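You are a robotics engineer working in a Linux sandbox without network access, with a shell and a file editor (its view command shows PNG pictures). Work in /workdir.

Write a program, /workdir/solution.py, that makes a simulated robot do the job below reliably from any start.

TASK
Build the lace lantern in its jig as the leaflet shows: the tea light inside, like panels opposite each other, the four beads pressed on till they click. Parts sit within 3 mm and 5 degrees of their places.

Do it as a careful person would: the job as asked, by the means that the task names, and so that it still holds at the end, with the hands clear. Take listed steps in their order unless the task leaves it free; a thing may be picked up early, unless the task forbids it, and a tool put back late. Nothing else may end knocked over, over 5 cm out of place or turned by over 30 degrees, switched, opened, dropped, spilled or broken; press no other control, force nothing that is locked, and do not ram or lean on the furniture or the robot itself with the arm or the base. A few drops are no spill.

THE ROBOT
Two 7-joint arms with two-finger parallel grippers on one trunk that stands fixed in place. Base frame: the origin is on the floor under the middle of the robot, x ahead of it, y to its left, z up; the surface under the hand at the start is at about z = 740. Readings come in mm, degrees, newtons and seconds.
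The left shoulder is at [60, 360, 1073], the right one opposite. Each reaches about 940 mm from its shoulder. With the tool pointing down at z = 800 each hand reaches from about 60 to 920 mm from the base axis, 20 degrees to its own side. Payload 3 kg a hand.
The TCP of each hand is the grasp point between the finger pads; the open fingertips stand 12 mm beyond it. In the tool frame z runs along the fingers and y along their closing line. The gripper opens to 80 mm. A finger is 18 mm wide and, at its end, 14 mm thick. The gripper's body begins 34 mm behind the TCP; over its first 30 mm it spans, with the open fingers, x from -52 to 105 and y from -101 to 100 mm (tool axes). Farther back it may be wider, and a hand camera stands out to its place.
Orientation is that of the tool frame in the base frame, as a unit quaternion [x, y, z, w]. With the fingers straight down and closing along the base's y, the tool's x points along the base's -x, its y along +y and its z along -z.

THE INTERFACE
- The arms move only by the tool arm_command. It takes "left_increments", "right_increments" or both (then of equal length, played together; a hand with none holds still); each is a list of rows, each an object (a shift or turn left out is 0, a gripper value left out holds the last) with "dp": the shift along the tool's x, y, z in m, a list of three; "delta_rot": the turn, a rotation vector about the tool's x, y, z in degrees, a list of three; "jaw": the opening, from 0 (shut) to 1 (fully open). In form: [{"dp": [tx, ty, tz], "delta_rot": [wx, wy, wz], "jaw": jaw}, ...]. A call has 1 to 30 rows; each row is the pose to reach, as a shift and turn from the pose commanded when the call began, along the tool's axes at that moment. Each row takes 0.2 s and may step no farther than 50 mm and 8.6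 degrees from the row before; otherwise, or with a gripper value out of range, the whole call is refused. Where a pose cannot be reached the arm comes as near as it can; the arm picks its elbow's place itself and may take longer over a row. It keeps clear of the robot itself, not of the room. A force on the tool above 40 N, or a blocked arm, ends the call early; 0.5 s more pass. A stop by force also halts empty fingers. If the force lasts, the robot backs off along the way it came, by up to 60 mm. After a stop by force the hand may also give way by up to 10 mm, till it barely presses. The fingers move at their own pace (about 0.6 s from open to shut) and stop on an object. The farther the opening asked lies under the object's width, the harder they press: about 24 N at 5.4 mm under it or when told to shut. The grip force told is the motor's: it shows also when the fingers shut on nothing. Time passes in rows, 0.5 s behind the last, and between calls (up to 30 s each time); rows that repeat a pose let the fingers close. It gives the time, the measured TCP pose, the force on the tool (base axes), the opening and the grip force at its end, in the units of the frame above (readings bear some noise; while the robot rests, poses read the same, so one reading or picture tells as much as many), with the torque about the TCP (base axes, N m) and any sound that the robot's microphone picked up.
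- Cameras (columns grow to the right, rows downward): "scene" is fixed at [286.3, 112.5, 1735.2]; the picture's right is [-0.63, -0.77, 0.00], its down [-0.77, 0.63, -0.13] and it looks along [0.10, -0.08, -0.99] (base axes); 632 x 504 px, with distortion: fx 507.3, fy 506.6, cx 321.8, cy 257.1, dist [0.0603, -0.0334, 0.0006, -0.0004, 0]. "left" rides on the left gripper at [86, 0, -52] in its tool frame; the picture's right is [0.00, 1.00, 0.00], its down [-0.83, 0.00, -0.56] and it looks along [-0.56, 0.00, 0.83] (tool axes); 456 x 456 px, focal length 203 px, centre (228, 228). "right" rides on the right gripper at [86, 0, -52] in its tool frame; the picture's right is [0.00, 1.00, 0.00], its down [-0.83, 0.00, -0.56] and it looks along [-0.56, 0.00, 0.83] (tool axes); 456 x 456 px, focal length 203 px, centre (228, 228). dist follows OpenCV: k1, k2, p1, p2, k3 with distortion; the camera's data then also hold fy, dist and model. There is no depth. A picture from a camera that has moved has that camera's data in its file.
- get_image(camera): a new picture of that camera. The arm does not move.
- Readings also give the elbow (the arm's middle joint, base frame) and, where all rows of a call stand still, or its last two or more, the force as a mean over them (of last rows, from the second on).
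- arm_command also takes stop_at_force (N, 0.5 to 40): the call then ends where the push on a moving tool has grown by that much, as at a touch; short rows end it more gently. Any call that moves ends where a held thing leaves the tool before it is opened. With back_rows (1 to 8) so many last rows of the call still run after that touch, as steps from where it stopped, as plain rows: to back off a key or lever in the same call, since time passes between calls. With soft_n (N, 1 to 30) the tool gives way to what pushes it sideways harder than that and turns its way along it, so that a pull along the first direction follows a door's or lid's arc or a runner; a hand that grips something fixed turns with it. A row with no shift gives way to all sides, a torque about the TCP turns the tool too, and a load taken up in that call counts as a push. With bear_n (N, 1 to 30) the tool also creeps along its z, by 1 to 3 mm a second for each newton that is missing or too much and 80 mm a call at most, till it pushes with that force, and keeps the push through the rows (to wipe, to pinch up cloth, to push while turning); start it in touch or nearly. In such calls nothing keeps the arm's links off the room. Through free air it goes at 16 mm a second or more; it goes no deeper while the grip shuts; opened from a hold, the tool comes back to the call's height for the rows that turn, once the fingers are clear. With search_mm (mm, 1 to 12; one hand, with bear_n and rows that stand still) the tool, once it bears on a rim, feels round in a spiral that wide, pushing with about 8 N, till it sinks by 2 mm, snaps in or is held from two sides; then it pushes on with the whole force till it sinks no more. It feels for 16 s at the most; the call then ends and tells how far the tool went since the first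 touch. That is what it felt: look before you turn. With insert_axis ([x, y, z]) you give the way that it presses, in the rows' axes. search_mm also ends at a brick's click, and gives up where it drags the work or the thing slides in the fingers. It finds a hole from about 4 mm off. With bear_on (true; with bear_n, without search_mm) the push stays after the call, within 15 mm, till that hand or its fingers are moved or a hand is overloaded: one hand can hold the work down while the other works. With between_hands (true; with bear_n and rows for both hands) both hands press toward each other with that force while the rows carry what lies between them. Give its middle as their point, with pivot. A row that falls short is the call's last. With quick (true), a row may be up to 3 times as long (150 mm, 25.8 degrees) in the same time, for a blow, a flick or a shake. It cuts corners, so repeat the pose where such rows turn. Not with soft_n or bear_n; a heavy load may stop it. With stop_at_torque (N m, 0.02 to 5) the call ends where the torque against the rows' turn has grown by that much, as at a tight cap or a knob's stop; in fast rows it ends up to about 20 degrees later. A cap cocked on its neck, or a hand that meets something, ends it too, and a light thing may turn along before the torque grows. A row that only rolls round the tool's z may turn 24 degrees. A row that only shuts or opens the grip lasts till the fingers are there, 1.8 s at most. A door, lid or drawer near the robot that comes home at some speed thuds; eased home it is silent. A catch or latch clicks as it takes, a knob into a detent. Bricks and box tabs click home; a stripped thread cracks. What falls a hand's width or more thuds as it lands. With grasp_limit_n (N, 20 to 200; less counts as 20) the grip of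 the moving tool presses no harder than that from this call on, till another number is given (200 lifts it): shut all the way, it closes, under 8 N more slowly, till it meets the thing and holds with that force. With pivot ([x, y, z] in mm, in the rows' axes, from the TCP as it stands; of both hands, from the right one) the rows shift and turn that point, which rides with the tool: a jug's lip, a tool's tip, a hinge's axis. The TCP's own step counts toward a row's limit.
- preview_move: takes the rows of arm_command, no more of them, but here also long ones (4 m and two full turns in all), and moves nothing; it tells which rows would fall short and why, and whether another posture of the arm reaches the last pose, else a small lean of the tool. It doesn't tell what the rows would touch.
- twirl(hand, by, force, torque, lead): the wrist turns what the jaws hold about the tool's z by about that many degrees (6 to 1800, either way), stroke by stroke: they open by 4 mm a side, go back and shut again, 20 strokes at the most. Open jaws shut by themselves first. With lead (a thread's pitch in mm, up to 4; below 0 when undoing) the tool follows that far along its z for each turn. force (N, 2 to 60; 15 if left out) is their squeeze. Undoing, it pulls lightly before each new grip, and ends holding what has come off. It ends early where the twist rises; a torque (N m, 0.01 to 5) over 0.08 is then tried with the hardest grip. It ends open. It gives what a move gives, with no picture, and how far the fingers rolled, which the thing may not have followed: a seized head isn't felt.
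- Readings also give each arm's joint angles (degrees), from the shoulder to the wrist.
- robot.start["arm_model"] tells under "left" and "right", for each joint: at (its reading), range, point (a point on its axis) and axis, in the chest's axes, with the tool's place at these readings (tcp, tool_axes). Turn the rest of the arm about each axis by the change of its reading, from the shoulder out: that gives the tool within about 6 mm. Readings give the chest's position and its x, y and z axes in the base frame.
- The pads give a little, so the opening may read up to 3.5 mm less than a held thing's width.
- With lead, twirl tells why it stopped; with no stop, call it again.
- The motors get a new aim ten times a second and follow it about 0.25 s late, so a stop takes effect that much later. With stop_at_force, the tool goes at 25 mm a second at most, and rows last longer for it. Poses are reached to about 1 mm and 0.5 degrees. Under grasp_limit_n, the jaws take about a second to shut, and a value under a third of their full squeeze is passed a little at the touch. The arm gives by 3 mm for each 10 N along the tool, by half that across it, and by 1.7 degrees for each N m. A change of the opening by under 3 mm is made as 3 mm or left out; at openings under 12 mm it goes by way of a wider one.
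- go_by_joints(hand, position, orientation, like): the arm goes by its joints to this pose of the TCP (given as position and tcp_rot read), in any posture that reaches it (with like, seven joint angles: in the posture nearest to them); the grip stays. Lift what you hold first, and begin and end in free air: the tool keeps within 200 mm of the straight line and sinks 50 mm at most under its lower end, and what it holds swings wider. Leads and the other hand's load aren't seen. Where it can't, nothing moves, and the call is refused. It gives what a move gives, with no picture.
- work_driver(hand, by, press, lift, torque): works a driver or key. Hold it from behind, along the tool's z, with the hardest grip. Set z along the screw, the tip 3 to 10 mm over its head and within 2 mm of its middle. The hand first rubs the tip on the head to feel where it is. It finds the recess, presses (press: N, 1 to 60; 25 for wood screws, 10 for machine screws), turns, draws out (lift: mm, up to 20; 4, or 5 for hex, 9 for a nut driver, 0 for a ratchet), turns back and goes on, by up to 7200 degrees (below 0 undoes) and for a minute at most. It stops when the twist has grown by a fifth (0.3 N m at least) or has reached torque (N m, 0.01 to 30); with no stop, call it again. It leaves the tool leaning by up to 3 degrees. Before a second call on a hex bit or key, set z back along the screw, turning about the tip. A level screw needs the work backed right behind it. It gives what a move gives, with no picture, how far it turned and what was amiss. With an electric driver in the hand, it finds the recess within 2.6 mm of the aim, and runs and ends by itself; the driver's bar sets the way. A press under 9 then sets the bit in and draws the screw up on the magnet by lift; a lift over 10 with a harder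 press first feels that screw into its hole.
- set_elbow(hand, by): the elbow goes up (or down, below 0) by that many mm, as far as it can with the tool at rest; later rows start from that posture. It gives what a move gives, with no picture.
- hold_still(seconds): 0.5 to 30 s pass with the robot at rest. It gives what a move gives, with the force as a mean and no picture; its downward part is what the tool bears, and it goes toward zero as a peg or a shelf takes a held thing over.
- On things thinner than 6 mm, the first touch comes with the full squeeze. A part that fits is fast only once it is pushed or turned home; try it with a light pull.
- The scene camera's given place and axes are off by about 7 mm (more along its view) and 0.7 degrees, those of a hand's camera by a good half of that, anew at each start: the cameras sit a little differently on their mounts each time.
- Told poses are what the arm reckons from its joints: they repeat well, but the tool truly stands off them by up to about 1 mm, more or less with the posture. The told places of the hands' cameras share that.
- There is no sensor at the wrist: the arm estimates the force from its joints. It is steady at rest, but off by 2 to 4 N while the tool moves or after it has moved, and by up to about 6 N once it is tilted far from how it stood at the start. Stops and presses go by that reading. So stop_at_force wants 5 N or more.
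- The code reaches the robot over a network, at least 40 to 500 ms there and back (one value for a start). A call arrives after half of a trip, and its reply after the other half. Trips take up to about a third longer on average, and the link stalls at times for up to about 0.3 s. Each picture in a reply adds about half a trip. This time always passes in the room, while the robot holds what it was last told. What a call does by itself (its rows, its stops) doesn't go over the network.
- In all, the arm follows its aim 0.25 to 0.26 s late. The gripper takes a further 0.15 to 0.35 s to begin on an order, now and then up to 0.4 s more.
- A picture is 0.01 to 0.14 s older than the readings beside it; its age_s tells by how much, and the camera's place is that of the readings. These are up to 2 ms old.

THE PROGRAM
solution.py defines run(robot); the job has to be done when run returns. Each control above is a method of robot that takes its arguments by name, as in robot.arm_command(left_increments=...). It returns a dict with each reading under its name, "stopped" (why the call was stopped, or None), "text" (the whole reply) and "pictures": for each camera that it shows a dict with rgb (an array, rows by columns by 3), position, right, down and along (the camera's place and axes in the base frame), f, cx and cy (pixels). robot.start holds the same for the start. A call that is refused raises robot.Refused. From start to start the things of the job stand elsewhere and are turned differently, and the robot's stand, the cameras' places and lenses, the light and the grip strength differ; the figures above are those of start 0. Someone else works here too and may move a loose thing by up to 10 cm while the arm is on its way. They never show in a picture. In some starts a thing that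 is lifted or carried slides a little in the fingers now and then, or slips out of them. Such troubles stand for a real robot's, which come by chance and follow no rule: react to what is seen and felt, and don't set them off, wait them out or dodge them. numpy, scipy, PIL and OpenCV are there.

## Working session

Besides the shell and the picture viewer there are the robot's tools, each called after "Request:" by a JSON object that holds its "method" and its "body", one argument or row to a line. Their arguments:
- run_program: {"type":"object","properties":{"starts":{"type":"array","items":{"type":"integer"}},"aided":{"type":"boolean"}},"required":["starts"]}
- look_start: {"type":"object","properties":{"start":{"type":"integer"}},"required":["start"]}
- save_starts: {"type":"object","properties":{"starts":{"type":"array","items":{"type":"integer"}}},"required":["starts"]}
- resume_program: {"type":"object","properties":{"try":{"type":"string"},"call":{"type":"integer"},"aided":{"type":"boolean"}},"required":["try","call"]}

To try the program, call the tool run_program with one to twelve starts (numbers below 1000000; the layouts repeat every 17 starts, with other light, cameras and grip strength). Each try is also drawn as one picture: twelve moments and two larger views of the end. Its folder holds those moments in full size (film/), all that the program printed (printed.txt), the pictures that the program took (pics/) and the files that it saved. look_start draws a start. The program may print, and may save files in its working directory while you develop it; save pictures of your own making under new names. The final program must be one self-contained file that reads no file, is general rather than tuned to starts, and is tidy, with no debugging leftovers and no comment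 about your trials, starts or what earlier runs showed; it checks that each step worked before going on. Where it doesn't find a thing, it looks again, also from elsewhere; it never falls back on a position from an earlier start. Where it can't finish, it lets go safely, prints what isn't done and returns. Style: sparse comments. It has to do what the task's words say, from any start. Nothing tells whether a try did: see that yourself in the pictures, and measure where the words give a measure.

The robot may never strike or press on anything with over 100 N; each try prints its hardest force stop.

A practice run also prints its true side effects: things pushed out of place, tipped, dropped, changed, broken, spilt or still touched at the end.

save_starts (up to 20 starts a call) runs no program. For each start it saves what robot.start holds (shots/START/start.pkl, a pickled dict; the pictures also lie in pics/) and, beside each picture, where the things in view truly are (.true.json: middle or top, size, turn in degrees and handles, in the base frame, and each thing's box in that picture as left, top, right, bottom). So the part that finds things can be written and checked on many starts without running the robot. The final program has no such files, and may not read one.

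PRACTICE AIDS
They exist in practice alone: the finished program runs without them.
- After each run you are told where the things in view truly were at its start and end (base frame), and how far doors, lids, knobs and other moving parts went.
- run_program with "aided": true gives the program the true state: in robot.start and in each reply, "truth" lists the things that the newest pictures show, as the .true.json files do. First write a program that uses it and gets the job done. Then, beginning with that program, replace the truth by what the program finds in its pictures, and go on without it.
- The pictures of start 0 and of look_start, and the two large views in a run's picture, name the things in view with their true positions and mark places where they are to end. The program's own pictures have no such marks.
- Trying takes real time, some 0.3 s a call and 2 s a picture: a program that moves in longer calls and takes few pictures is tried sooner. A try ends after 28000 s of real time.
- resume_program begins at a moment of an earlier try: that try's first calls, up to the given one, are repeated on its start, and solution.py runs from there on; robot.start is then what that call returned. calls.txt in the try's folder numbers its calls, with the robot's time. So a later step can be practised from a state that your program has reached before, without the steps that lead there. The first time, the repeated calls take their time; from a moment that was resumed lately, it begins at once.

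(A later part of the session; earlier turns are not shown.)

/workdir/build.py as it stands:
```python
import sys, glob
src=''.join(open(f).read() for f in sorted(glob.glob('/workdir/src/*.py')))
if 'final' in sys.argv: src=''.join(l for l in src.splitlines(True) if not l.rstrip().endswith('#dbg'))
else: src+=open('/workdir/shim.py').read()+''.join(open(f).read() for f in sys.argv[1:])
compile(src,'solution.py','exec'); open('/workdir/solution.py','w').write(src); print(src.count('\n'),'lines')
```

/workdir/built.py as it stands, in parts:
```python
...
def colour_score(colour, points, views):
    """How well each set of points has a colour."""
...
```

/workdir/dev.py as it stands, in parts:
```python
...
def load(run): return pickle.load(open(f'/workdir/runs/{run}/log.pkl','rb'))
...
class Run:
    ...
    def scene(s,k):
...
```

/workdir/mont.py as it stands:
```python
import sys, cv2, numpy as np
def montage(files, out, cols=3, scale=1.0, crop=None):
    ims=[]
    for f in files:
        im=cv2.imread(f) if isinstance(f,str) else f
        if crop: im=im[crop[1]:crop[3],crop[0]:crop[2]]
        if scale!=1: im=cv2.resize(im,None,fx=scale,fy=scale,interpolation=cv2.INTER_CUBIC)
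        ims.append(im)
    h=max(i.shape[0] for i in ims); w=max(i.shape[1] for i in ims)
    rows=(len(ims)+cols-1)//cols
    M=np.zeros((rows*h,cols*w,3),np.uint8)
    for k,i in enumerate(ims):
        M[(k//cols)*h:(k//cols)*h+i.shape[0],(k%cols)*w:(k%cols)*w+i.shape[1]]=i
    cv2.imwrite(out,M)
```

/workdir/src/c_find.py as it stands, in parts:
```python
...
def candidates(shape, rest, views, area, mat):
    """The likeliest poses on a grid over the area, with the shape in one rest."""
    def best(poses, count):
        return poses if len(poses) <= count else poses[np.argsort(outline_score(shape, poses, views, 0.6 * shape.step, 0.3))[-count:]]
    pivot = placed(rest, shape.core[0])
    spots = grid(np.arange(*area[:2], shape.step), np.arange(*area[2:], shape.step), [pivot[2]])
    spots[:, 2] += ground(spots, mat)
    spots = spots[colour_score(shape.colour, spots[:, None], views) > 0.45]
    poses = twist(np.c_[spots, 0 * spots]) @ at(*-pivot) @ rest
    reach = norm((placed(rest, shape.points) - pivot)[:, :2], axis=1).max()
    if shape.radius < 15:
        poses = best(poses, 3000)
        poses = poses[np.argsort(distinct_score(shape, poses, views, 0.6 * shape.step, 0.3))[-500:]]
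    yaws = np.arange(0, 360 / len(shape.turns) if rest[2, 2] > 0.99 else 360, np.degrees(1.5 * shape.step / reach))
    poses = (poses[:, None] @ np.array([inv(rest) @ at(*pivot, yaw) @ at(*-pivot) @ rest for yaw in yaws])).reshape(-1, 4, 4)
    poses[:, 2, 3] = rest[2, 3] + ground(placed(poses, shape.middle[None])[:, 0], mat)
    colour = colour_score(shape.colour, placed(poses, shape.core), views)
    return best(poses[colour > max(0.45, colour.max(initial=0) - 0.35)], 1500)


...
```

View /workdir/v/a.png

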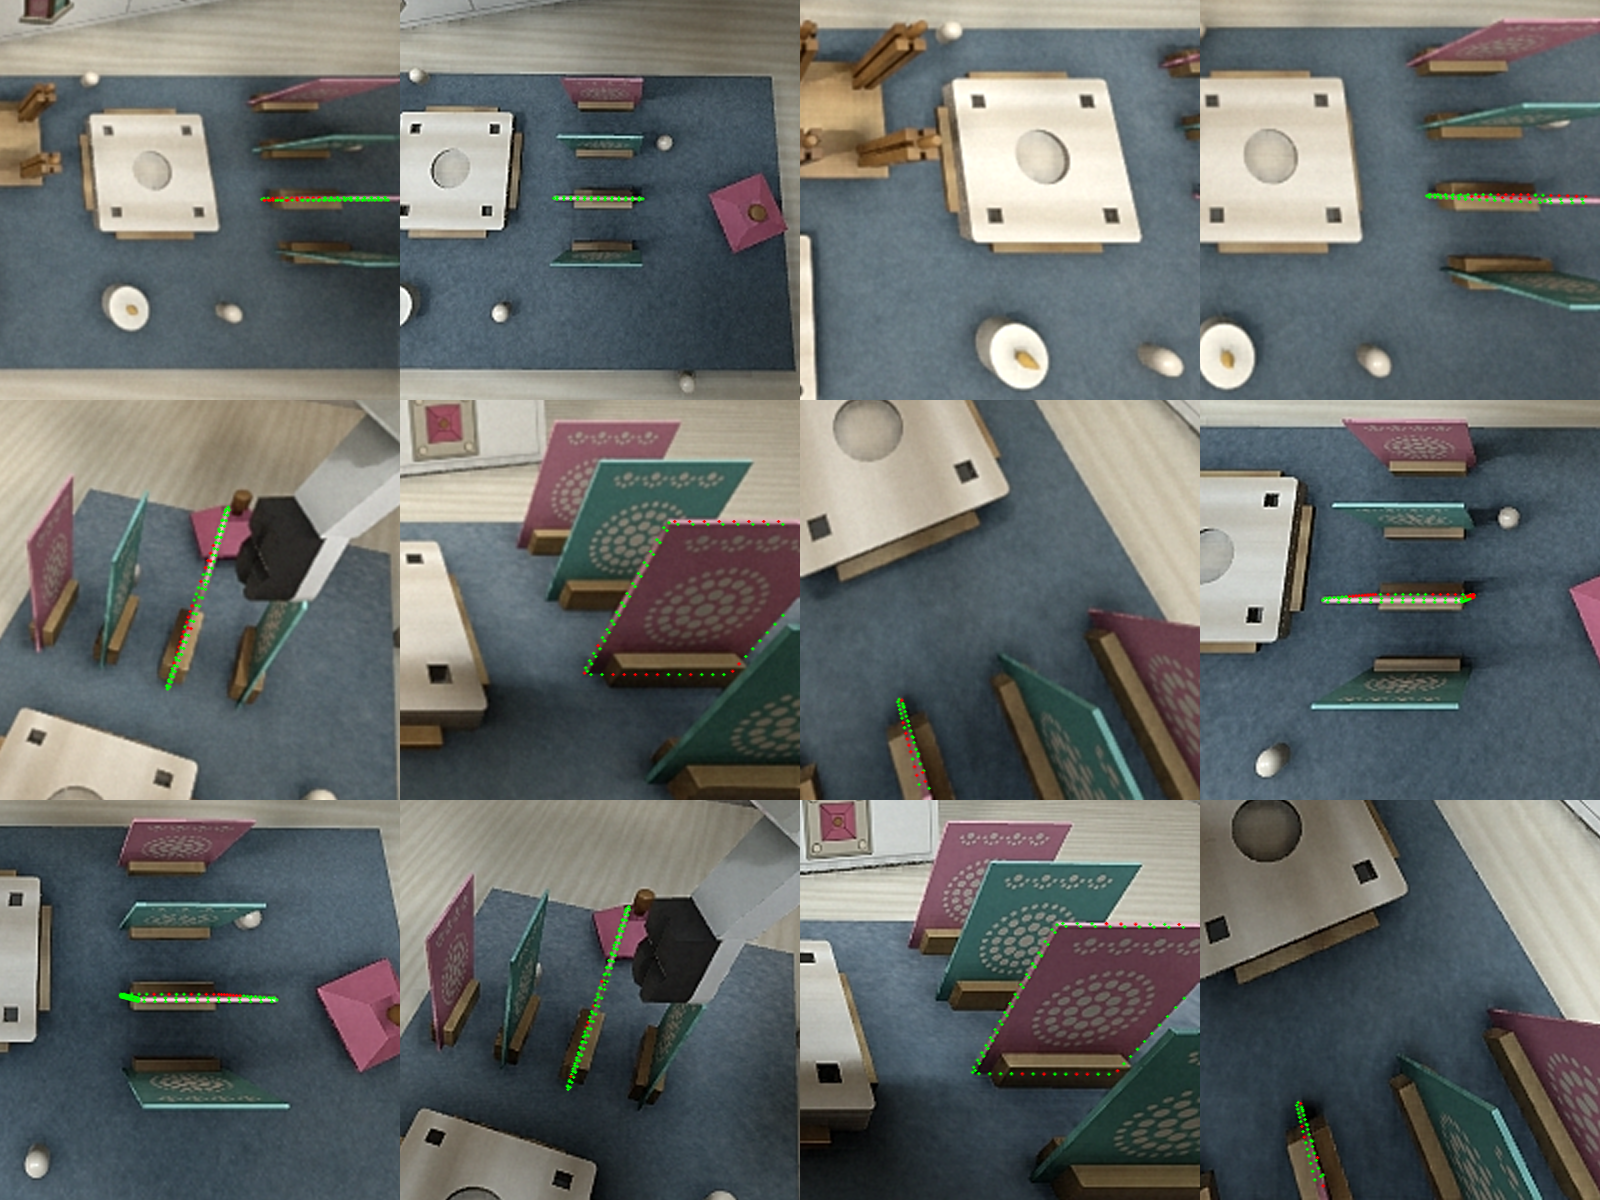

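```bash
cd /workdir; export OMP_NUM_THREADS=1 OPENBLAS_NUM_THREADS=1
python3 - <<'E'
p='src/c_find.py'; s=open(p).read()
s=s.replace("""    spots = spots[colour_score(shape.colour, spots[:, None], views) > 0.45]
""","""    least = 0.45 if shape.colour == 'pale' else 0.27
    spots = spots[colour_score(shape.colour, spots[:, None], views) > least]
""")
s=s.replace("return best(poses[colour > max(0.45, colour.max(initial=0) - 0.35)], 1500)","return best(poses[colour > max(least, (least + 0.15) * colour.max(initial=0))], 1500)")
open(p,'w').write(s)
E
python3 build.py; (python3 t10.py 1 4 2 3 5 7 > o1.txt 2>&1 &); (python3 t10.py 6 8 9 10 11 12 > o2.txt 2>&1 &)
```

```text
1400 lines
```

Request:
{"method": "run_program", "body": {
  "starts": [0]
}}

```text
start 0: the program ran to its end; ended at 1260 s after 767 calls; force stops 0; side effects: none; picture: runs/014_start0/film.png
truly, at the start (base frame, mm): lantern post middle [564.0, 115.0, 813.0], turned -90.0 degrees; lantern post middle [564.0, 175.0, 813.0], turned -90.0 degrees; lantern post middle [504.0, 115.0, 813.0], turned -90.0 degrees; lantern post middle [504.0, 175.0, 813.0], turned -90.0 degrees; pink lace panel middle [579.0, -175.0, 796.0], turned -90.0 degrees; pink lace panel middle [475.0, -175.0, 796.0], turned -90.0 degrees; teal lace panel middle [527.0, -175.0, 796.0], turned -90.0 degrees; teal lace panel middle [423.0, -175.0, 796.0], turned -90.0 degrees; battery tea light middle [388.0, -24.0, 767.0], turned 102.0 degrees; lantern top frame middle [394.0, 215.0, 760.0], turned -90.0 degrees; lantern roof middle [548.0, -306.0, 771.0], turned 118.0 degrees; pearl end bead middle [623.0, 61.0, 749.0], turned 47.0 degrees; pearl end bead middle [455.0, 134.0, 757.0], turned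 -22.0 degrees; pearl end bead middle [342.0, 110.0, 757.0], turned -60.0 degrees; pearl end bead middle [337.0, -244.0, 757.0], turned 175.0 degrees; lantern leaflet middle [781.0, -99.0, 873.0], turned -93.0 degrees
truly, at the end (base frame, mm): lantern post middle [462.0, 28.0, 817.0], turned -90.0 degrees; lantern post middle [546.0, 28.0, 817.0], turned -90.0 degrees; lantern post middle [462.0, -56.0, 817.0], turned -90.0 degrees; lantern post middle [546.0, -56.0, 817.0], turned -90.0 degrees; pink lace panel middle [462.0, -14.0, 814.0], turned -90.0 degrees; pink lace panel middle [547.0, -14.0, 814.0], turned -90.0 degrees; teal lace panel middle [504.0, -56.0, 814.0], turned -180.0 degrees; teal lace panel middle [505.0, 27.0, 814.0], turned 180.0 degrees; battery tea light middle [504.0, -14.0, 779.0], turned 110.0 degrees; lantern top frame middle [394.0, 215.0, 760.0], turned -90.0 degrees; lantern roof middle [548.0, -306.0, 771.0], turned 118.0 degrees; pearl end bead middle [623.0, 61.0, 749.0], turned 47.0 degrees; pearl end bead middle [455.0, 134.0, 757.0], turned -22.0 degrees; pearl end bead middle [342.0, 110.0, 757.0], turned -60.0 degrees; pearl end bead middle [337.0, -244.0, 757.0], turned 175.0 degrees; lantern base middle [504.0, -14.0, 757.0], turned -90.0 degrees
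tea light it is not seen in its place
tea light the fingers did not get it
tea light the arm was stopped on its way
tea light the arm was stopped on its way
tea light the arm was stopped on its way
tea light it is not to be found
frame the arm fell short
frame the arm fell short
frame the arm fell short
frame the arm fell short
frame the arm fell short
frame the arm fell short
frame the arm fell short
frame the arm fell short
frame the arm fell short
frame the arm fell short
frame the arm fell short
frame the arm fell short
not done: frame
~^^^^^^^^^^^^^
  File "solution.py", line 1364, in run
    Job(robot).build()
    ~~~~~~~~~~~~~~~~^^
  File "solution.py", line 1359, in build
    self.step_aside(arm)
    ~~~~~~~~~~~~~~~^^^^^
  File "solution.py", line 988, in step_aside
    self.travel(arm, pose)
    ~~~~~~~~~~~^^^^^^^^^^^
  File "solution.py", line 981, in travel
    arm.go(*self.route(arm, end, max(opening, arm.opening)), jaw=opening)
    ~~~~~~^^^^^^^^^^^^^^^^^^^^^^^^^^^^^^^^^^^^^^^^^^^^^^^^^^^^^^^^^^^^^^^
  File "solution.py", line 671, in go
    raise Setback('the arm fell short')
<run_path>.Setback: the arm fell short
```

```bash
cd /workdir; cut -c1-230 runs/014_start0/out.txt | head -150; cut -c1-330 o1.txt o2.txt | tr -d '\0' | grep -o '^[0-9]*|[0-9]*\|pink[^|]*\||[0-9]*$' | tr '\n' ' '
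```

```text
4 base 0.63 [-48.09 -18.91 -0.13 0.1 -0. 0.07]
23 cal left [504.06 -14.87 765.68 -0. -0. 0.01] [ 1.48 0.61 5.27 0.04 -0.02 0.07] [0.13, 0.21, 0.35, 0.07, 0.18, 0.08, 0.29]
42 cal right [503.8 -14.76 765.52 0. 0. -0. ] [ 3.72 2.07 -6.3 -0.26 0.07 -0.64] [0.15, 0.10, 0.21, 0.15, 0.28, 0.20, 0.19]
42 spot post [0.49, [ 60.21 129.87 -4.14 -0.07 -0.25 89.21]] [0.48, [ 0.14 129.58 -4.12 -0.16 -0.07 88.85]] [0.46, [ 0.33 189.56 -4.13 -0.06 -0.19 -1.08]] [0.44, [ 60.11 189.75 -4.04 0.08 -0.14 -0.82]]
42 spot teal panel [0.48, [ 23.63 -160.19 -17.96 -0.34 -0.04 90.31]] [0.46, [ -81.2 -159.68 -17.9 0.27 0.08 89.76]]
42 spot pink panel [0.52, [ 73.77 -159.61 -18.19 0.58 0.63 90.01]] [0.46, [ -28.78 -159.92 -17.89 -0.05 0.11 90.13]]
42 spot roof [0.55, [ 43.94 -291.35 -17.7 0.05 0.25 28.24]]
42 spot frame [0.76, [-109.82 229.84 -10.09 0.27 0.09 -0.01]]
42 spot tea light [0.67, [-115.7 -8.94 -17.66 -0.03 -0.06 -0. ]]
42 spot bead [0.72, [-48.85 148.8 -18. 0.01 0.02 0. ]] [0.71, [-166.77 -228.7 -17.97 -0. -0.02 -0. ]] [0.70, [-161.72 125.07 -18.03 -0.02 0.04 -0. ]] [0.15, [118.15 75.66 -26.01 0.06 0. 0. ]]
42 == tea light [ 0. 0. -5.] 57.10
43 plan tea light right 3.66 56 [-115.71 -8.92 1.47] yaw 30.00 30.00 grip [ 0. 0. 19.] lean [0.09 0. ]
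45 hover 0.67 0.52 [-0.42 0.28 -0.07 -0.01 -0.01 0. ] nearby [0.52, [-0.42 0.27 -0.07]]
47 settle 0.80 [-0.23 -0.3 0.39]
48 grip 36.40 [-0.26 0.19 0.39 0.15 0.11 0.2 ]
52 watch 6.78 6.78 [-136.39 236.56 129.79] -60.00
55 held 0.11 [-0.59 -0.01 0.26 -0.26 0.26 0. ] 0.14 [ 0.08 0.09 -1.07 -0.27 4.87 0.01]
58 held 0.12 [-0.22 -0.14 0.46 -0.16 -0.28 -0. ] 0.11 [-0.42 -0.14 0.93 -0.23 -2.98 -0. ]
59 settle 0.80 [-0.24 -0.16 0.62]
60 stopped right stopped in row 8 (right hand): the force on the tool changed by as much as was asked; the commanded pose now l [ 0.6 0.06 14.08]
60 height 1.08
64 check tea light 0.10 [ 1.02 0.21 -0.23 0.08 -0.05 0. ]
64 SETBACK tea light it is not seen in its place
80 spot tea light [0.21, [ -0.74 -2.15 0.83 6.75 -10.12 12.88]] [0.15, [126.89 102.79 -24.75 1.09 20.2 -6.33]]
93 spot tea light [0.27, [ 2. -0.51 6.74 -22.08 0.79 13.24]]
94 plan tea light right 4.86 56 [ 1.42 6.6 24.35] yaw 45.55 45.00 grip [-1.35 -0.78 20.86] lean [17.52 10. ]
96 hover 0.27 0.29 [-3.09 -1.84 0. 0.03 0.08 -1.83] nearby [0.30, [-1.95 -0.57 -0.02]]
98 settle 0.80 [-0.66 -0.01 -0.13]
99 grip 23.40 [-0.23 2.02 -0.77 -0.22 -0.22 0.26]
100 SETBACK tea light the fingers did not get it
115 spot tea light [0.24, [-1.8 -0.85 1.65 13.06 -5.75 13.52]] [0.15, [126.47 101.11 -24.43 1.73 22.14 30.6 ]]
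128 spot tea light [0.22, [-0.38 2.04 6.45 -1.66 17.82 -0.49]]
142 spot tea light [0.09, [118.1 110.35 -0.11 -0.39 90.85 -2.41]] [0.08, [132.55 42.54 -26.02 0.01 0.06 -0. ]]
155 spot tea light [0.11, [ 164.42 -245.37 -6.97 153.6 -13.05 -87.72]] [0.11, [113.76 26.82 -0.15 0.19 100.05 3.89]]
167 spot tea light [0.14, [-40.34 40.71 -1.18 -8. 3.11 12.36]] [0.11, [-208.42 -26.01 -26.02 0.02 -0.01 -0. ]]
181 spot tea light [0.13, [-39.18 -42.08 -0.6 -4.4 -4.15 12.45]] [0.11, [-206.48 -246.3 -24.6 24.16 -7.71 -118.34]]
193 spot tea light [0.15, [-61.6 352.97 -2.97 -77.61 74.37 62.78]] [0.10, [ 48.77 354.02 -3.21 -74.78 86.19 67.19]]
205 spot tea light [0.11, [-45.89 377.36 -25.99 0.02 0.01 12.93]]
217 stopped right stopped in row 8 (right hand): the arm was blocked; the commanded pose is now the measured one [ 82.52 -308.33 194.38]
217 SETBACK tea light the arm was stopped on its way
230 spot tea light [0.11, [-13.41 372.23 -26.01 0.01 -0. -0. ]] [0.09, [ 80.75 370.98 -26.02 0.02 -0.01 12.93]]
242 spot tea light [0.14, [ -2.88 354.45 -2.18 -75.05 85.24 62. ]] [0.12, [-18.9 369.31 -26.01 0. 0.02 12.93]]
250 stopped left stopped in row 6 (right hand): the arm was blocked (forearm on something outside); the commanded pose is now t [ 42.69 282.46 194.43]
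250 SETBACK tea light the arm was stopped on its way
262 spot tea light [0.11, [-25.35 359.38 -5.29 -84.28 102.04 50.58]] [0.10, [ 31.05 371.77 -26.01 0.01 0. 12.93]]
274 spot tea light [0.14, [-28.07 358.08 -4.65 -93.06 82.82 41.89]] [0.11, [-122. 353.03 -3.22 -77.57 74.78 61.65]]
286 spot tea light [0.11, [131.26 137.13 -4.39 113.27 98.42 -50.12]] [0.10, [ 47.43 354.52 -2.78 -80.78 79.64 59.06]]
288 stopped left stopped in row 6 (right hand): the arm was blocked (forearm on something outside); the commanded pose is now t [ 1.98 215.47 193.83]
288 SETBACK tea light the arm was stopped on its way
300 spot tea light [0.10, [ 8.65 371.45 -26. 0.03 0.01 0. ]] [0.09, [-12.43 366.89 -25.35 -25.1 20.63 142.92]]
312 spot tea light [0.13, [-146.72 267.95 -3.4 7.49 0.89 13.4 ]] [0.13, [ -1.52 353.33 -2.98 -74.86 79.2 65.66]]
324 spot tea light [0.12, [ 25.08 352.57 -3.72 -77.15 75.15 61.33]] [0.09, [ 64.52 366.4 -25.68 -17.25 16.34 100.97]]
336 spot tea light [0.13, [-40.43 40.26 -0.24 -7.44 0.71 13.43]] [0.10, [-208.66 -26.14 -26.01 0.01 -0.02 -0. ]]
348 spot tea light [0.09, [134.5 41.28 -26.03 0. 0.05 0. ]] [0.08, [118.76 110.55 -0.1 0.47 91.35 -5.23]]
362 spot tea light [0.13, [-39.81 -41. -0.25 -0.1 0.83 12.94]] [0.11, [-195.17 -216.9 -2.95 145.11 11.03 -102.95]]
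372 spot tea light [0.11, [ 42.83 -44.7 3.09 -4.87 19.45 13.8 ]] [0.10, [ 116.05 -207.55 -9.39 -6.69 93. 7.68]]
382 spot tea light [0.12, [ -15.58 -374.55 -26.01 -0.01 0.01 -0. ]] [0.12, [-109.5 -374.51 -26. 0.01 -0.02 0. ]]
395 spot tea light [0.14, [ -49.81 -374.1 -26.01 0. -0.01 -0. ]] [0.12, [ 34.21 -374.6 -26.02 -0.01 -0. 12.93]]
395 SETBACK tea light it is not to be found
407 spot tea light [0.10, [-13.82 372.63 -26.01 -0. 0.02 0. ]] [0.10, [-56.45 359.54 -4.68 -93.84 90.5 50.49]]
419 spot tea light [0.14, [ -3.21 353.89 -2.24 -74.16 84.53 65.95]] [0.12, [-147.01 267.32 -4.37 6.02 -0.56 13.72]]
431 spot tea light [0.14, [-61.18 353. -3.27 -76.75 75.84 63.83]] [0.10, [131.49 137.61 -3.21 119.36 104.27 -46.12]]
443 spot tea light [0.20, [ 0.33 0.71 12.25 -3.59 1.91 13.01]] [0.14, [-40.65 40.78 -0.71 -7. 2.63 12.93]]
455 spot tea light [0.29, [ -1.11 -0.93 1.27 4.74 -10.41 12.98]]
457 plan tea light right 3.92 56 [-4.33 -2.86 19.89] yaw 42.79 45.00 grip [-0. -0. 19.] lean [11.41 0. ]
459 hover 0.29 0.17 [-0.99 1.09 0.04 -0.05 -0.03 3.44] nearby [0.23, [-43.49 -43.86 -0. ]]
461 settle 0.80 [-0.32 -0.44 0.11]
462 grip 36.00 [-0.45 -0.34 -0.19 0.06 -0.33 0.1 ]
469 watch 6.39 6.78 [-70.29 263.33 129.81] -75.00
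472 held -0.08 [ 0.1 0.76 0.95 -0.02 0.06 -0. ] 0.15 [-4.87 0.39 7.37 -0.09 11.57 -0. ]
475 held 0.10 [ 0.57 -0.33 -0.34 -0.2 0.03 0. ] 0.11 [ 0.37 -0.42 -0.39 -0.3 2.16 -0. ]
476 settle 0.80 [ 0.16 -0.23 0.06]
477 stopped right stopped in row 9 (right hand): the force on the tool changed by as much as was asked; the commanded pose now l [-3.7 -3.24 19.98]
477 height -0.17
481 check tea light 0.18 [-0.14 0.33 -0.48 -0.14 0.1 0. ]
481 == post [ 42. -42. 0.] 872.50
484 plan post left 4.43 34 [ 0.16 189.61 47.27] yaw -0.84 0.00 grip [-0. 0. 86.] lean [0.26 0. ]
486 hover 0.49 0.57 [ 0.06 -0.16 -0.02 -0.01 -0.08 -0.5 ] nearby [0.33, [-14.96 -49.54 -0. ]]
489 settle 0.60 [-0.85 -0.48 0.02]
490 grip 15.80 [-0.75 0.39 0.02 0.05 -0.01 0.04]
494 watch 12.02 12.02 [ -94.76 -278.27 155.16] 60.00
497 held 0.41 [-0.24 -0.46 -0.12 0.04 0.2 0.17] 0.41 [-0.41 -0.49 -0.02 0.04 0.39 0.4 ]
500 held 0.40 [-0.09 0.23 0.16 0.04 0.15 0.23] 0.40 [-0.44 0.22 0.3 0.06 0.78 0.37]
501 settle 0.80 [ 0.24 0.03 -0.21]
502 stopped left stopped in row 13 (left hand): the force on the tool changed by as much as was asked; the commanded pose now l [ 42.23 -41.54 85.72]
502 height -0.29
506 check post 0.61 [ 0.04 -0.04 -0.21 -0.04 -0.01 -0.1 ]
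506 == post [-42. -42. 0.] 914.10
508 plan post left 4.29 34 [ -0.02 129.75 47.26] yaw -0.46 -0.00 grip [-0. 0. 86.] lean [0.1 0. ]
511 hover 0.48 0.55 [ 0.08 0.02 -0.03 -0.07 -0.11 -1.23] nearby [0.21, [-23.94 -1.46 0.03]]
513 settle 0.80 [ 0.37 -0.44 -0.5 ]
514 grip 15.80 [ 0.38 0.33 -0.6 -0.11 -0.25 0.04]
518 watch 12.03 12.03 [ 94.01 -277.7 155.77] 120.00
521 held 0.41 [-0.07 -0.05 0.06 -0.08 -0.01 0.2 ] 0.41 [-0.11 -0.06 0.09 -0.08 0. 0.32]
524 held 0.39 [-0.14 -0.09 -0.19 0.01 0.04 0.38] 0.41 [-0.01 -0.1 2.02 0.02 -0.1 0.61]
525 settle 0.80 [-0.32 0.17 -0.95]
526 stopped left stopped in row 7 (left hand): the force on the tool changed by as much as was asked; the commanded pose now li [-42.47 -42.72 96.92]
526 height 10.45
527 searched -1.95 [ 0.88 -3.22 -1.95 -0.06 0.15 -0.78]
531 check post 0.58 [ 0.22 0.2 -0.2 -0.16 -0.1 -0.27]
531 == post [42. 42. 0.] 969.00
532 plan post left 4.48 34 [ 60.04 189.66 47.4 ] yaw -1.25 0.00 grip [ 0. 0. 86.] lean [0.21 0. ]
535 hover 0.48 0.63 [ 0.08 -0.08 -0.02 -0.22 -0.06 0.44] nearby [0.34, [18.73 1.1 -0.03]]
537 settle 0.80 [0.3 0.39 0.24]
538 grip 15.80 [ 0.2 -0.2 0.24 0.34 0.01 0. ]
542 watch 12.00 12.00 [ 178.61 -193.93 155.53] 120.00
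545 held 0.39 [-0.06 0.02 -0.18 0.24 0.08 0.21] 0.39 [-0.04 0.01 -0.21 0.27 0.02 0.37]
548 held 0.39 [ 0.02 0.13 0.19 0.01 -0.02 0.3 ] 0.39 [-0.01 0.12 0.21 0.03 -0.03 0.44]
550 settle 0.60 [-0.17 0.26 -0.06]
551 stopped left stopped in row 12 (left hand): the force on the tool changed by as much as was asked; the commanded pose now l [41.55 42.46 85.62]
551 height -0.14
555 check post 0.55 [ 0.1 0.09 -0.21 0.05 -0.11 0.53]
555 == post [-42. 42. 0.] 1000.10
556 plan post left 4.44 34 [ 60.02 129.88 47.21] yaw -90.16 -90.00 grip [ 0. 0. 86.] lean [0.25 0. ]
559 hover 0.50 0.57 [ 0.09 0.58 -0. -0.09 0.25 -0.4 ] nearby [0.38, [-13.52 -62.9 -0.01]]
561 settle 0.80 [-0.14 -0.11 -0.32]
562 grip 15.80 [ 0.12 0.14 -0.22 0.06 0.06 0.1 ]
566 watch 11.99 11.99 [-277.8 -94.08 155.48] 30.00
569 held 0.41 [-1.02 0.31 -0.16 -0.03 -0.27 -0.07] 0.41 [-1.24 0.31 -0.14 -0.02 -0.13 -0.02]
572 held 0.40 [-0.21 -0.1 0.14 -0.05 0.12 -0.02] 0.39 [-0.34 -0.12 0.2 -0.07 0.22 0.07]
575 settle 0.50 [ 0.04 0.37 -0.12]
576 stopped left stopped in row 14 (left hand): the force on the tool changed by as much as was asked; the commanded pose now l [-42.35 43.28 85.93]
576 height -0.28
580 check post 0.58 [-0.04 -0.03 -0.08 -0.14 -0.11 0.51]
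580 == pink panel [42. 0. 0.] 1036.00
583 plan pink panel right 4.34 21 [ -28.75 -159.83 30.04] yaw 90.13 90.00 grip [ 0. 0. 86.] lean [0.13 0. ]
585 hover 0.46 0.43 [-0.16 -0.06 -0.01 0.08 0.16 -0.11] nearby [0.38, [ 0. 7.49 -0. ]]
587 settle 0.80 [ 0.39 -0.72 -0.6 ]
588 grip 1.40 [-0.72 0.29 -0.6 0.1 -0.29 -0.15]
592 watch 12.18 12.18 [-220.94 70.05 213.63] -15.00
595 held 0.41 [ 0.76 -0.03 -0.13 0.06 0.14 -0.14] 0.42 [ 0.79 -0.03 -0.15 0.06 0.18 -0.14]
598 held 0.38 [ 0.13 0.31 0.36 0.11 -0.1 0.15] 0.37 [ 0.14 0.33 0.35 0.13 -0.17 0.12]
598 check post 0.46 [-0.05 0.02 -0.19 -0.06 -0.04 -0.27]
598 check post 0.48 [ 0.08 -0.19 -0.04 0.09 0.03 -1.01]
601 settle 0.50 [ 0.1 -0.21 -0.58]
601 corners [-36.1 0.26 101.22] [ 38.79 -0.26 105.34]
604 height -0.16
609 check pink panel 0.57 [ 0.31 0.14 0.52 0.04 -0.06 -1.44]
609 == pink panel [-42. 0. 0.] 1086.70
612 plan pink panel right 4.45 21 [ 74.43 -159.58 29.4 ] yaw 90.10 90.00 grip [ 0. 0. 86.] lean [0.97 0. ]
615 hover 0.52 0.49 [ 0.42 0.06 0. 0.01 -0.53 0.01] nearby [0.13, [-15.53 -71.38 -0.01]]
617 settle 0.80 [ 0.54 -0.41 0.57]
618 grip 1.40 [-0.42 0.33 0.37 0.28 0.03 -0.22]
622 watch 12.19 12.19 [-305.61 70.64 214.09] -15.00
625 held 0.44 [ 0.87 0.4 -0.27 0.33 0.13 -0.27] 0.44 [ 0.99 0.43 -0.35 0.38 0.08 -0.3 ]
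628 held 0.41 [-0.15 -0.12 -0.06 -0.11 -0.07 0.01] 0.41 [-0.16 -0.13 -0.06 -0.11 -0.09 0.02]
628 check post 0.52 [ 0.11 0.04 -0.04 -0.17 -0.09 -0.89]
628 check post 0.45 [ 0.01 0.22 0. -0.11 0.04 -0.81]
630 settle 0.60 [ 0.01 0.17 -0.02]
630 corners [-36.48 -0.04 100.6 ] [ 38.4 0.12 104.91]
1|15 pink 0.54/0.6/1 pink 0.49/0.2/0 |82 4|15 pink 0.52/0.9/1 pink 0.44/0.3/0 |86 2|15 pink 0.51/1.0/1 pink 0.49/0.2/0 |63 3|15 pink 0.52/0.7/1 pink 0.51/0.4/0 |65 5|15 pink 0.50/0.3/0 pink 0.49/1.0/1 |62 7|15 pink 0.52/0.9/1 pink 0.51/0.1/0 |63 6|15 pink 0.56/0.9/1 pink 0.46/0.2/0 |79 8|15 pink 0.48/1.3/1 pink 0.45/0.3/0 |88 9|15 pink 0.50/0.2/0 pink 0.48/1.1/1 |61 10|15 pink 0.48/1.2/1 pink 0.45/0.2/1 |65 11|15 pink 0.52/1.4/1 pink 0.47/0.5/0 |66 12|15 pink 0.48/1.6/1 pink 0.47/0.5/0 |70 
```

View /workdir/runs/014_start0/film.png

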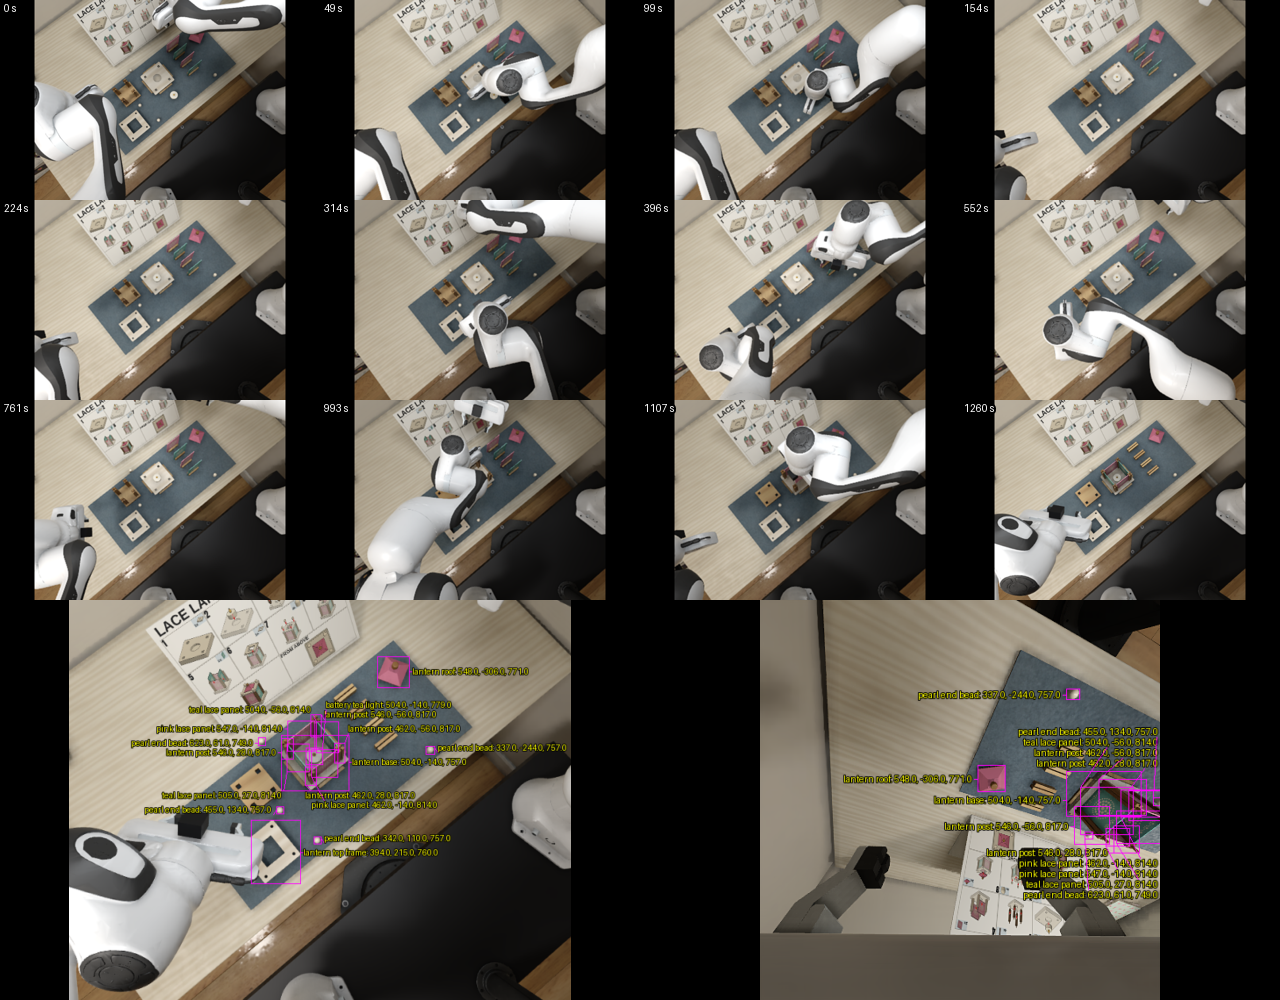

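```bash
cd /workdir; export OMP_NUM_THREADS=1 OPENBLAS_NUM_THREADS=1; cut -c1-200 runs/014_start0/out.txt | sed -n '151,215p' | grep -v 'check post'; python3 - <<'E'
from dev import *
R=Run('014_start0')
for c in (215,216,217,218,249,250,251,287,288):
    n,kw,o=R.calls[c-1]; print(c,n,o.get('right_position'),o.get('right_elbow'),o.get('right_joint angles'),o.get('left_elbow'),(o.get('stopped') or '')[:200])
E
```

```text
633 stopped right stopped in row 7 (right hand): the force on the tool changed by as much as was asked; the commanded pose now l [-41.3 1.76 85.18]
633 height -0.12
637 check pink panel 0.47 [ 0.38 -0.11 0.15 -0.19 -0.25 0.12]
637 == teal panel [ 0. 42. 0.] 1131.30
638 plan teal panel right 4.37 21 [ -81.02 -159.78 30.03] yaw 89.78 0.00 grip [-0. -0. 86.] lean [0.24 0. ]
641 hover 0.46 0.52 [ 0.21 -0.61 -0. -0.08 -0.11 0.36] nearby [0.45, [ -0.03 -15.1 0. ]]
643 settle 0.80 [ 0.06 -0.06 -0. ]
644 grip 1.40 [-0.06 0.16 0.1 0.28 -0.31 -0.19]
649 watch 12.13 12.13 [-70.38 305.23 213.35] -75.00
652 held 0.48 [-0.17 0.27 0.02 0.21 0.21 -0.17] 0.48 [-0.26 0.29 0.04 0.25 0.32 -0.21]
655 held 0.49 [ 0.05 -0.05 0.03 -0.01 -0.01 -0.08] 0.49 [ 0.05 -0.05 0.03 -0.02 -0.03 -0.08]
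657 settle 0.60 [0.32 0.05 0.11]
657 corners [-36.62 -0.04 100.34] [ 38.23 -0.09 105.08]
660 stopped right stopped in row 7 (right hand): the force on the tool changed by as much as was asked; the commanded pose now l [ 0.2 42.27 86.18]
660 height 0.23
664 check teal panel 0.54 [-0.94 0.21 0.46 -0.27 -0.05 -2.24]
664 == teal panel [ 0. -42. 0.] 1175.90
665 plan teal panel right 4.52 21 [ 23.49 -160.13 29.95] yaw 90.29 0.00 grip [ 0. 0. 86.] lean [0.5 0. ]
668 hover 0.53 0.47 [-0.53 -0.75 0.01 -0.03 0.37 -0.22] nearby [0.42, [-0.48 13.6 -0. ]]
670 settle 0.80 [ 0.55 -0.3 0.13]
671 grip 1.40 [-0.2 0.25 0.02 0.32 -0.04 -0.1 ]
677 watch 12.14 12.19 [-70.72 221.58 214.06] -75.00
680 held 0.51 [-0.19 0.34 -0.09 0.11 -0.31 -0.07] 0.51 [-0.16 0.37 -0.15 0.13 -0.42 -0.09]
683 held 0.49 [-0.14 0.19 0.12 0.1 0.04 -0.08] 0.49 [-0.16 0.2 0.14 0.11 0.06 -0.09]
684 settle 0.80 [-0.04 -0.15 -0.14]
684 corners [-36.27 0.11 100.84] [ 38.63 0.27 104.74]
687 stopped right stopped in row 6 (right hand): the force on the tool changed by as much as was asked; the commanded pose now l [ -0.3 -41.03 86.28]
687 height 0.27
691 check teal panel 0.50 [-0.01 0.26 0.23 -0.43 -0.34 -0.4 ]
691 == frame [ 0. 0. 98.] 1218.20
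695 unreachable left 3.74 [-109.83 270.37 -3.97] 0.01 0.00 False
697 unreachable left 4.26 [-69.32 229.88 -4.24] -89.99 -90.00 False
699 SETBACK frame the arm fell short
701 unreachable left 3.74 [-109.83 270.37 -3.97] 0.01 0.00 False
703 unreachable left 4.26 [-69.32 229.88 -4.24] -89.99 -90.00 False
705 SETBACK frame the arm fell short
707 unreachable left 3.74 [-109.83 270.37 -3.97] 0.01 0.00 False
709 unreachable left 4.26 [-69.32 229.88 -4.24] -89.99 -90.00 False
711 SETBACK frame the arm fell short
713 unreachable left 3.74 [-109.83 270.37 -3.97] 0.01 0.00 False
715 unreachable left 4.26 [-69.32 229.88 -4.24] -89.99 -90.00 False
717 SETBACK frame the arm fell short
719 unreachable left 3.74 [-109.83 270.37 -3.97] 0.01 0.00 False
721 unreachable left 4.26 [-69.32 229.88 -4.24] -89.99 -90.00 False
723 SETBACK frame the arm fell short
725 unreachable left 3.74 [-109.83 270.37 -3.97] 0.01 0.00 False
727 unreachable left 4.26 [-69.32 229.88 -4.24] -89.99 -90.00 False
729 SETBACK frame the arm fell short
731 unreachable left 3.74 [-109.83 270.37 -3.97] 0.01 0.00 False
733 unreachable left 4.26 [-69.32 229.88 -4.24] -89.99 -90.00 False
735 SETBACK frame the arm fell short
737 unreachable left 3.74 [-109.83 270.37 -3.97] 0.01 0.00 False
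739 unreachable left 4.26 [-69.32 229.88 -4.24] -89.99 -90.00 False
741 SETBACK frame the arm fell short
743 unreachable left 3.74 [-109.83 270.37 -3.97] 0.01 0.00 False
745 unreachable left 4.26 [-69.32 229.88 -4.24] -89.99 -90.00 False
747 SETBACK frame the arm fell short
749 unreachable left 3.74 [-109.83 270.37 -3.97] 0.01 0.00 False
751 unreachable left 4.26 [-69.32 229.88 -4.24] -89.99 -90.00 False
753 SETBACK frame the arm fell short
755 unreachable left 3.74 [-109.83 270.37 -3.97] 0.01 0.00 False
215 get_image None None None None 
216 preview_move None None None None 
217 arm_command [586.3, -323.1, 959.9] [186.0, -590.1, 1268.0] [-79.6, 51.4, 87.8, 126.5, -49.0, 61.0, -57.8] [106.0, 255.0, 1379.0] stopped in row 8 (right hand): the arm was blocked; the commanded pose is now the measured one
218 arm_command [586.1, -323.1, 959.8] [186.0, -590.1, 1268.0] [-79.7, 51.4, 87.8, 126.6, -49.0, 61.0, -57.8] [50.0, 225.2, 1370.1] 
249 preview_move None None None None 
250 arm_command [586.3, -323.1, 959.8] [186.0, -590.1, 1268.0] [-79.6, 51.3, 87.8, 126.6, -49.0, 60.9, -57.8] [101.1, 210.2, 1360.1] stopped in row 6 (right hand): the arm was blocked (forearm on something outside); the commanded pose is now the measured one
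251 preview_move None None None None 
287 preview_move None None None None 
288 arm_command [585.4, -321.5, 960.5] [186.9, -588.9, 1268.1] [-79.5, 51.3, 87.8, 126.5, -48.9, 60.9, -57.6] [110.9, 273.0, 1384.1] stopped in row 6 (right hand): the arm was blocked (forearm on something outside); the commanded pose is now the measured one
```

```bash
cd /workdir; export OMP_NUM_THREADS=1 OPENBLAS_NUM_THREADS=1; python3 - <<'E'
from dev import *
R=Run('014_start0')
for c in range(688,701):
    n,kw,o=R.calls[c-1]; print(c,n,o.get('left_position'),o.get('left_elbow'),o.get('left_joint angles'),o['text'][:420] if n=='preview_move' else [l for l in o['text'].split('\n') if 'short' in l or 'reach' in l])
d=pickle.load(open('shots/0/start.pkl','rb')); print(d['arm_model'])
ims=[cv2.imread(glob.glob(f'shots/{k}/pics/*scene.png')[0]) for k in range(17)]
montage([cv2.resize(i,None,fx=.62,fy=.62) for i in ims],'v/a.png',4)
E
```

```text
688 arm_command [458.6, 113.9, 1009.4] [212.9, 471.0, 1339.1] [-61.0, 29.1, 75.7, 130.2, -142.1, -25.8, 80.5] []
689 arm_command [458.6, 114.0, 1009.4] [212.9, 471.0, 1339.1] [-61.0, 29.1, 75.7, 130.2, -142.1, -25.8, 80.5] []
690 get_image None None None []
691 get_image None None None []
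692 arm_command [458.5, 113.9, 1009.4] [212.9, 471.0, 1339.1] [-61.0, 29.1, 75.7, 130.2, -142.1, -25.8, 80.5] []
693 arm_command [458.5, 113.8, 1009.4] [212.9, 471.0, 1339.1] [-61.0, 29.1, 75.7, 130.2, -142.1, -25.8, 80.5] []
694 preview_move None None None left hand would fall short: row 2, 3, 4, 5, 6, 7, 8, 9, 10, 11, 12 (row 2: joint 3, 7 at its end (1 is at the shoulder); short by 50.0 mm and 29.0 degrees; another posture of the arm reaches the last pose)
695 preview_move None None None left hand would fall short: row 2, 3, 4, 5, 6 (row 2: joint 3, 7 at its end (1 is at the shoulder); short by 50.0 mm and 29.0 degrees; another posture of the arm reaches the last pose)
696 preview_move None None None left hand would fall short: row 1, 2, 3, 4, 6, 7, 8, 9, 10, 11 (row 1: joint 5, 6 at its end (1 is at the shoulder); short by 28.0 mm and 14.0 degrees; another posture of the arm reaches the last pose)
697 preview_move None None None left hand would fall short: row 1, 2, 3, 4 (row 1: joint 5, 6 at its end (1 is at the shoulder); short by 28.0 mm and 14.0 degrees; another posture of the arm reaches the last pose)
698 arm_command [459.0, 143.5, 1078.4] [164.0, 466.0, 1364.0] [-78.9, 25.5, 98.9, 124.9, -162.2, -32.8, 112.6] ['left hand out of reach, approached as far as the arm can: row 6 (row 6: joint 5, 6 at its end (1 is at the shoulder); short by 16.0 mm and 4.0 degrees)']
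699 arm_command [458.9, 157.2, 1077.2] [149.8, 459.0, 1370.9] [-84.6, 23.0, 102.6, 126.0, -161.8, -32.9, 113.8] ['left hand out of reach, approached as far as the arm can: row 2 (row 2: joint 5, 6 at its end (1 is at the shoulder); short by 16.0 mm and 4.0 degrees)']
700 preview_move None None None left hand would fall short: row 1, 2, 3, 4, 5, 6, 7, 8, 9, 10, 11, 12 (row 1: joint 6, 7 at its end (1 is at the shoulder); short by 27.0 mm and 19.0 degrees; another posture of the arm reaches the last pose)
{'left': {'at': [3.68, -14.02, 4.94, 137.23, 1.44, 56.74, 7.71], 'range': [[-164.0, 164.0], [-99.0, 99.0], [-164.0, 164.0], [6.0, 174.0], [-164.0, 164.0], [-33.0, 179.0], [-209.0, 119.0]], 'point': [[60.0, 360.0, 0.0], [60.0, 360.0, 0.0], [-16.4, 364.9, 306.6], [62.7, 352.7, 326.5], [425.5, 301.7, 185.0], [425.5, 301.7, 185.0], [512.7, 289.9, 78.0]], 'axis': [[0.0, 0.0, -1.0], [0.0641, 0.9979, 0.0], [0.2418, -0.0155, -0.9702], [0.1472, 0.9889, 0.0209], [-0.8288, 0.1118, 0.5482], [0.1336, 0.991, -0.0001], [-0.0002, 0.0001, 1.0]], 'slides': [False, False, False, False, False, False, False], 'tcp': [512.8, 289.9, -22.0], 'tool_axes': [[-1.0, -0.0005, -0.0002], [-0.0005, 1.0, -0.0001], [0.0002, -0.0001, -1.0]]}, 'right': {'at': [13.36, 3.78, 5.21, 121.57, -0.42, 54.71, 18.77], 'range': [[-164.0, 164.0], [-99.0, 99.0], [-164.0, 164.0], [6.0, 174.0], [-164.0, 164.0], [-33.0, 179.0], [-209.0, 119.0]], 'point': [[60.0, -360.0, 0.0], [60.0, -360.0, 0.0], [80.3, -355.2, 315.3], [158.3, -329.0, 309.9], [500.2, -213.2, 155.1], [500.2, -213.2, 155.1], [583.5, -184.9, 48.0]], 'axis': [[0.0, 0.0, 1.0], [-0.231, 0.973, 0.0], [0.0642, 0.0152, 0.9978], [-0.3182, 0.948, 0.006], [0.7723, 0.2629, -0.5784], [-0.3222, 0.9467, 0.0], [-0.0007, -0.0002, -1.0]], 'slides': [False, False, False, False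, False, False, False], 'tcp': [583.4, -184.9, -52.0], 'tool_axes': [[-1.0, -0.0005, 0.0007], [-0.0005, 1.0, -0.0002], [-0.0007, -0.0002, -1.0]]}}
```

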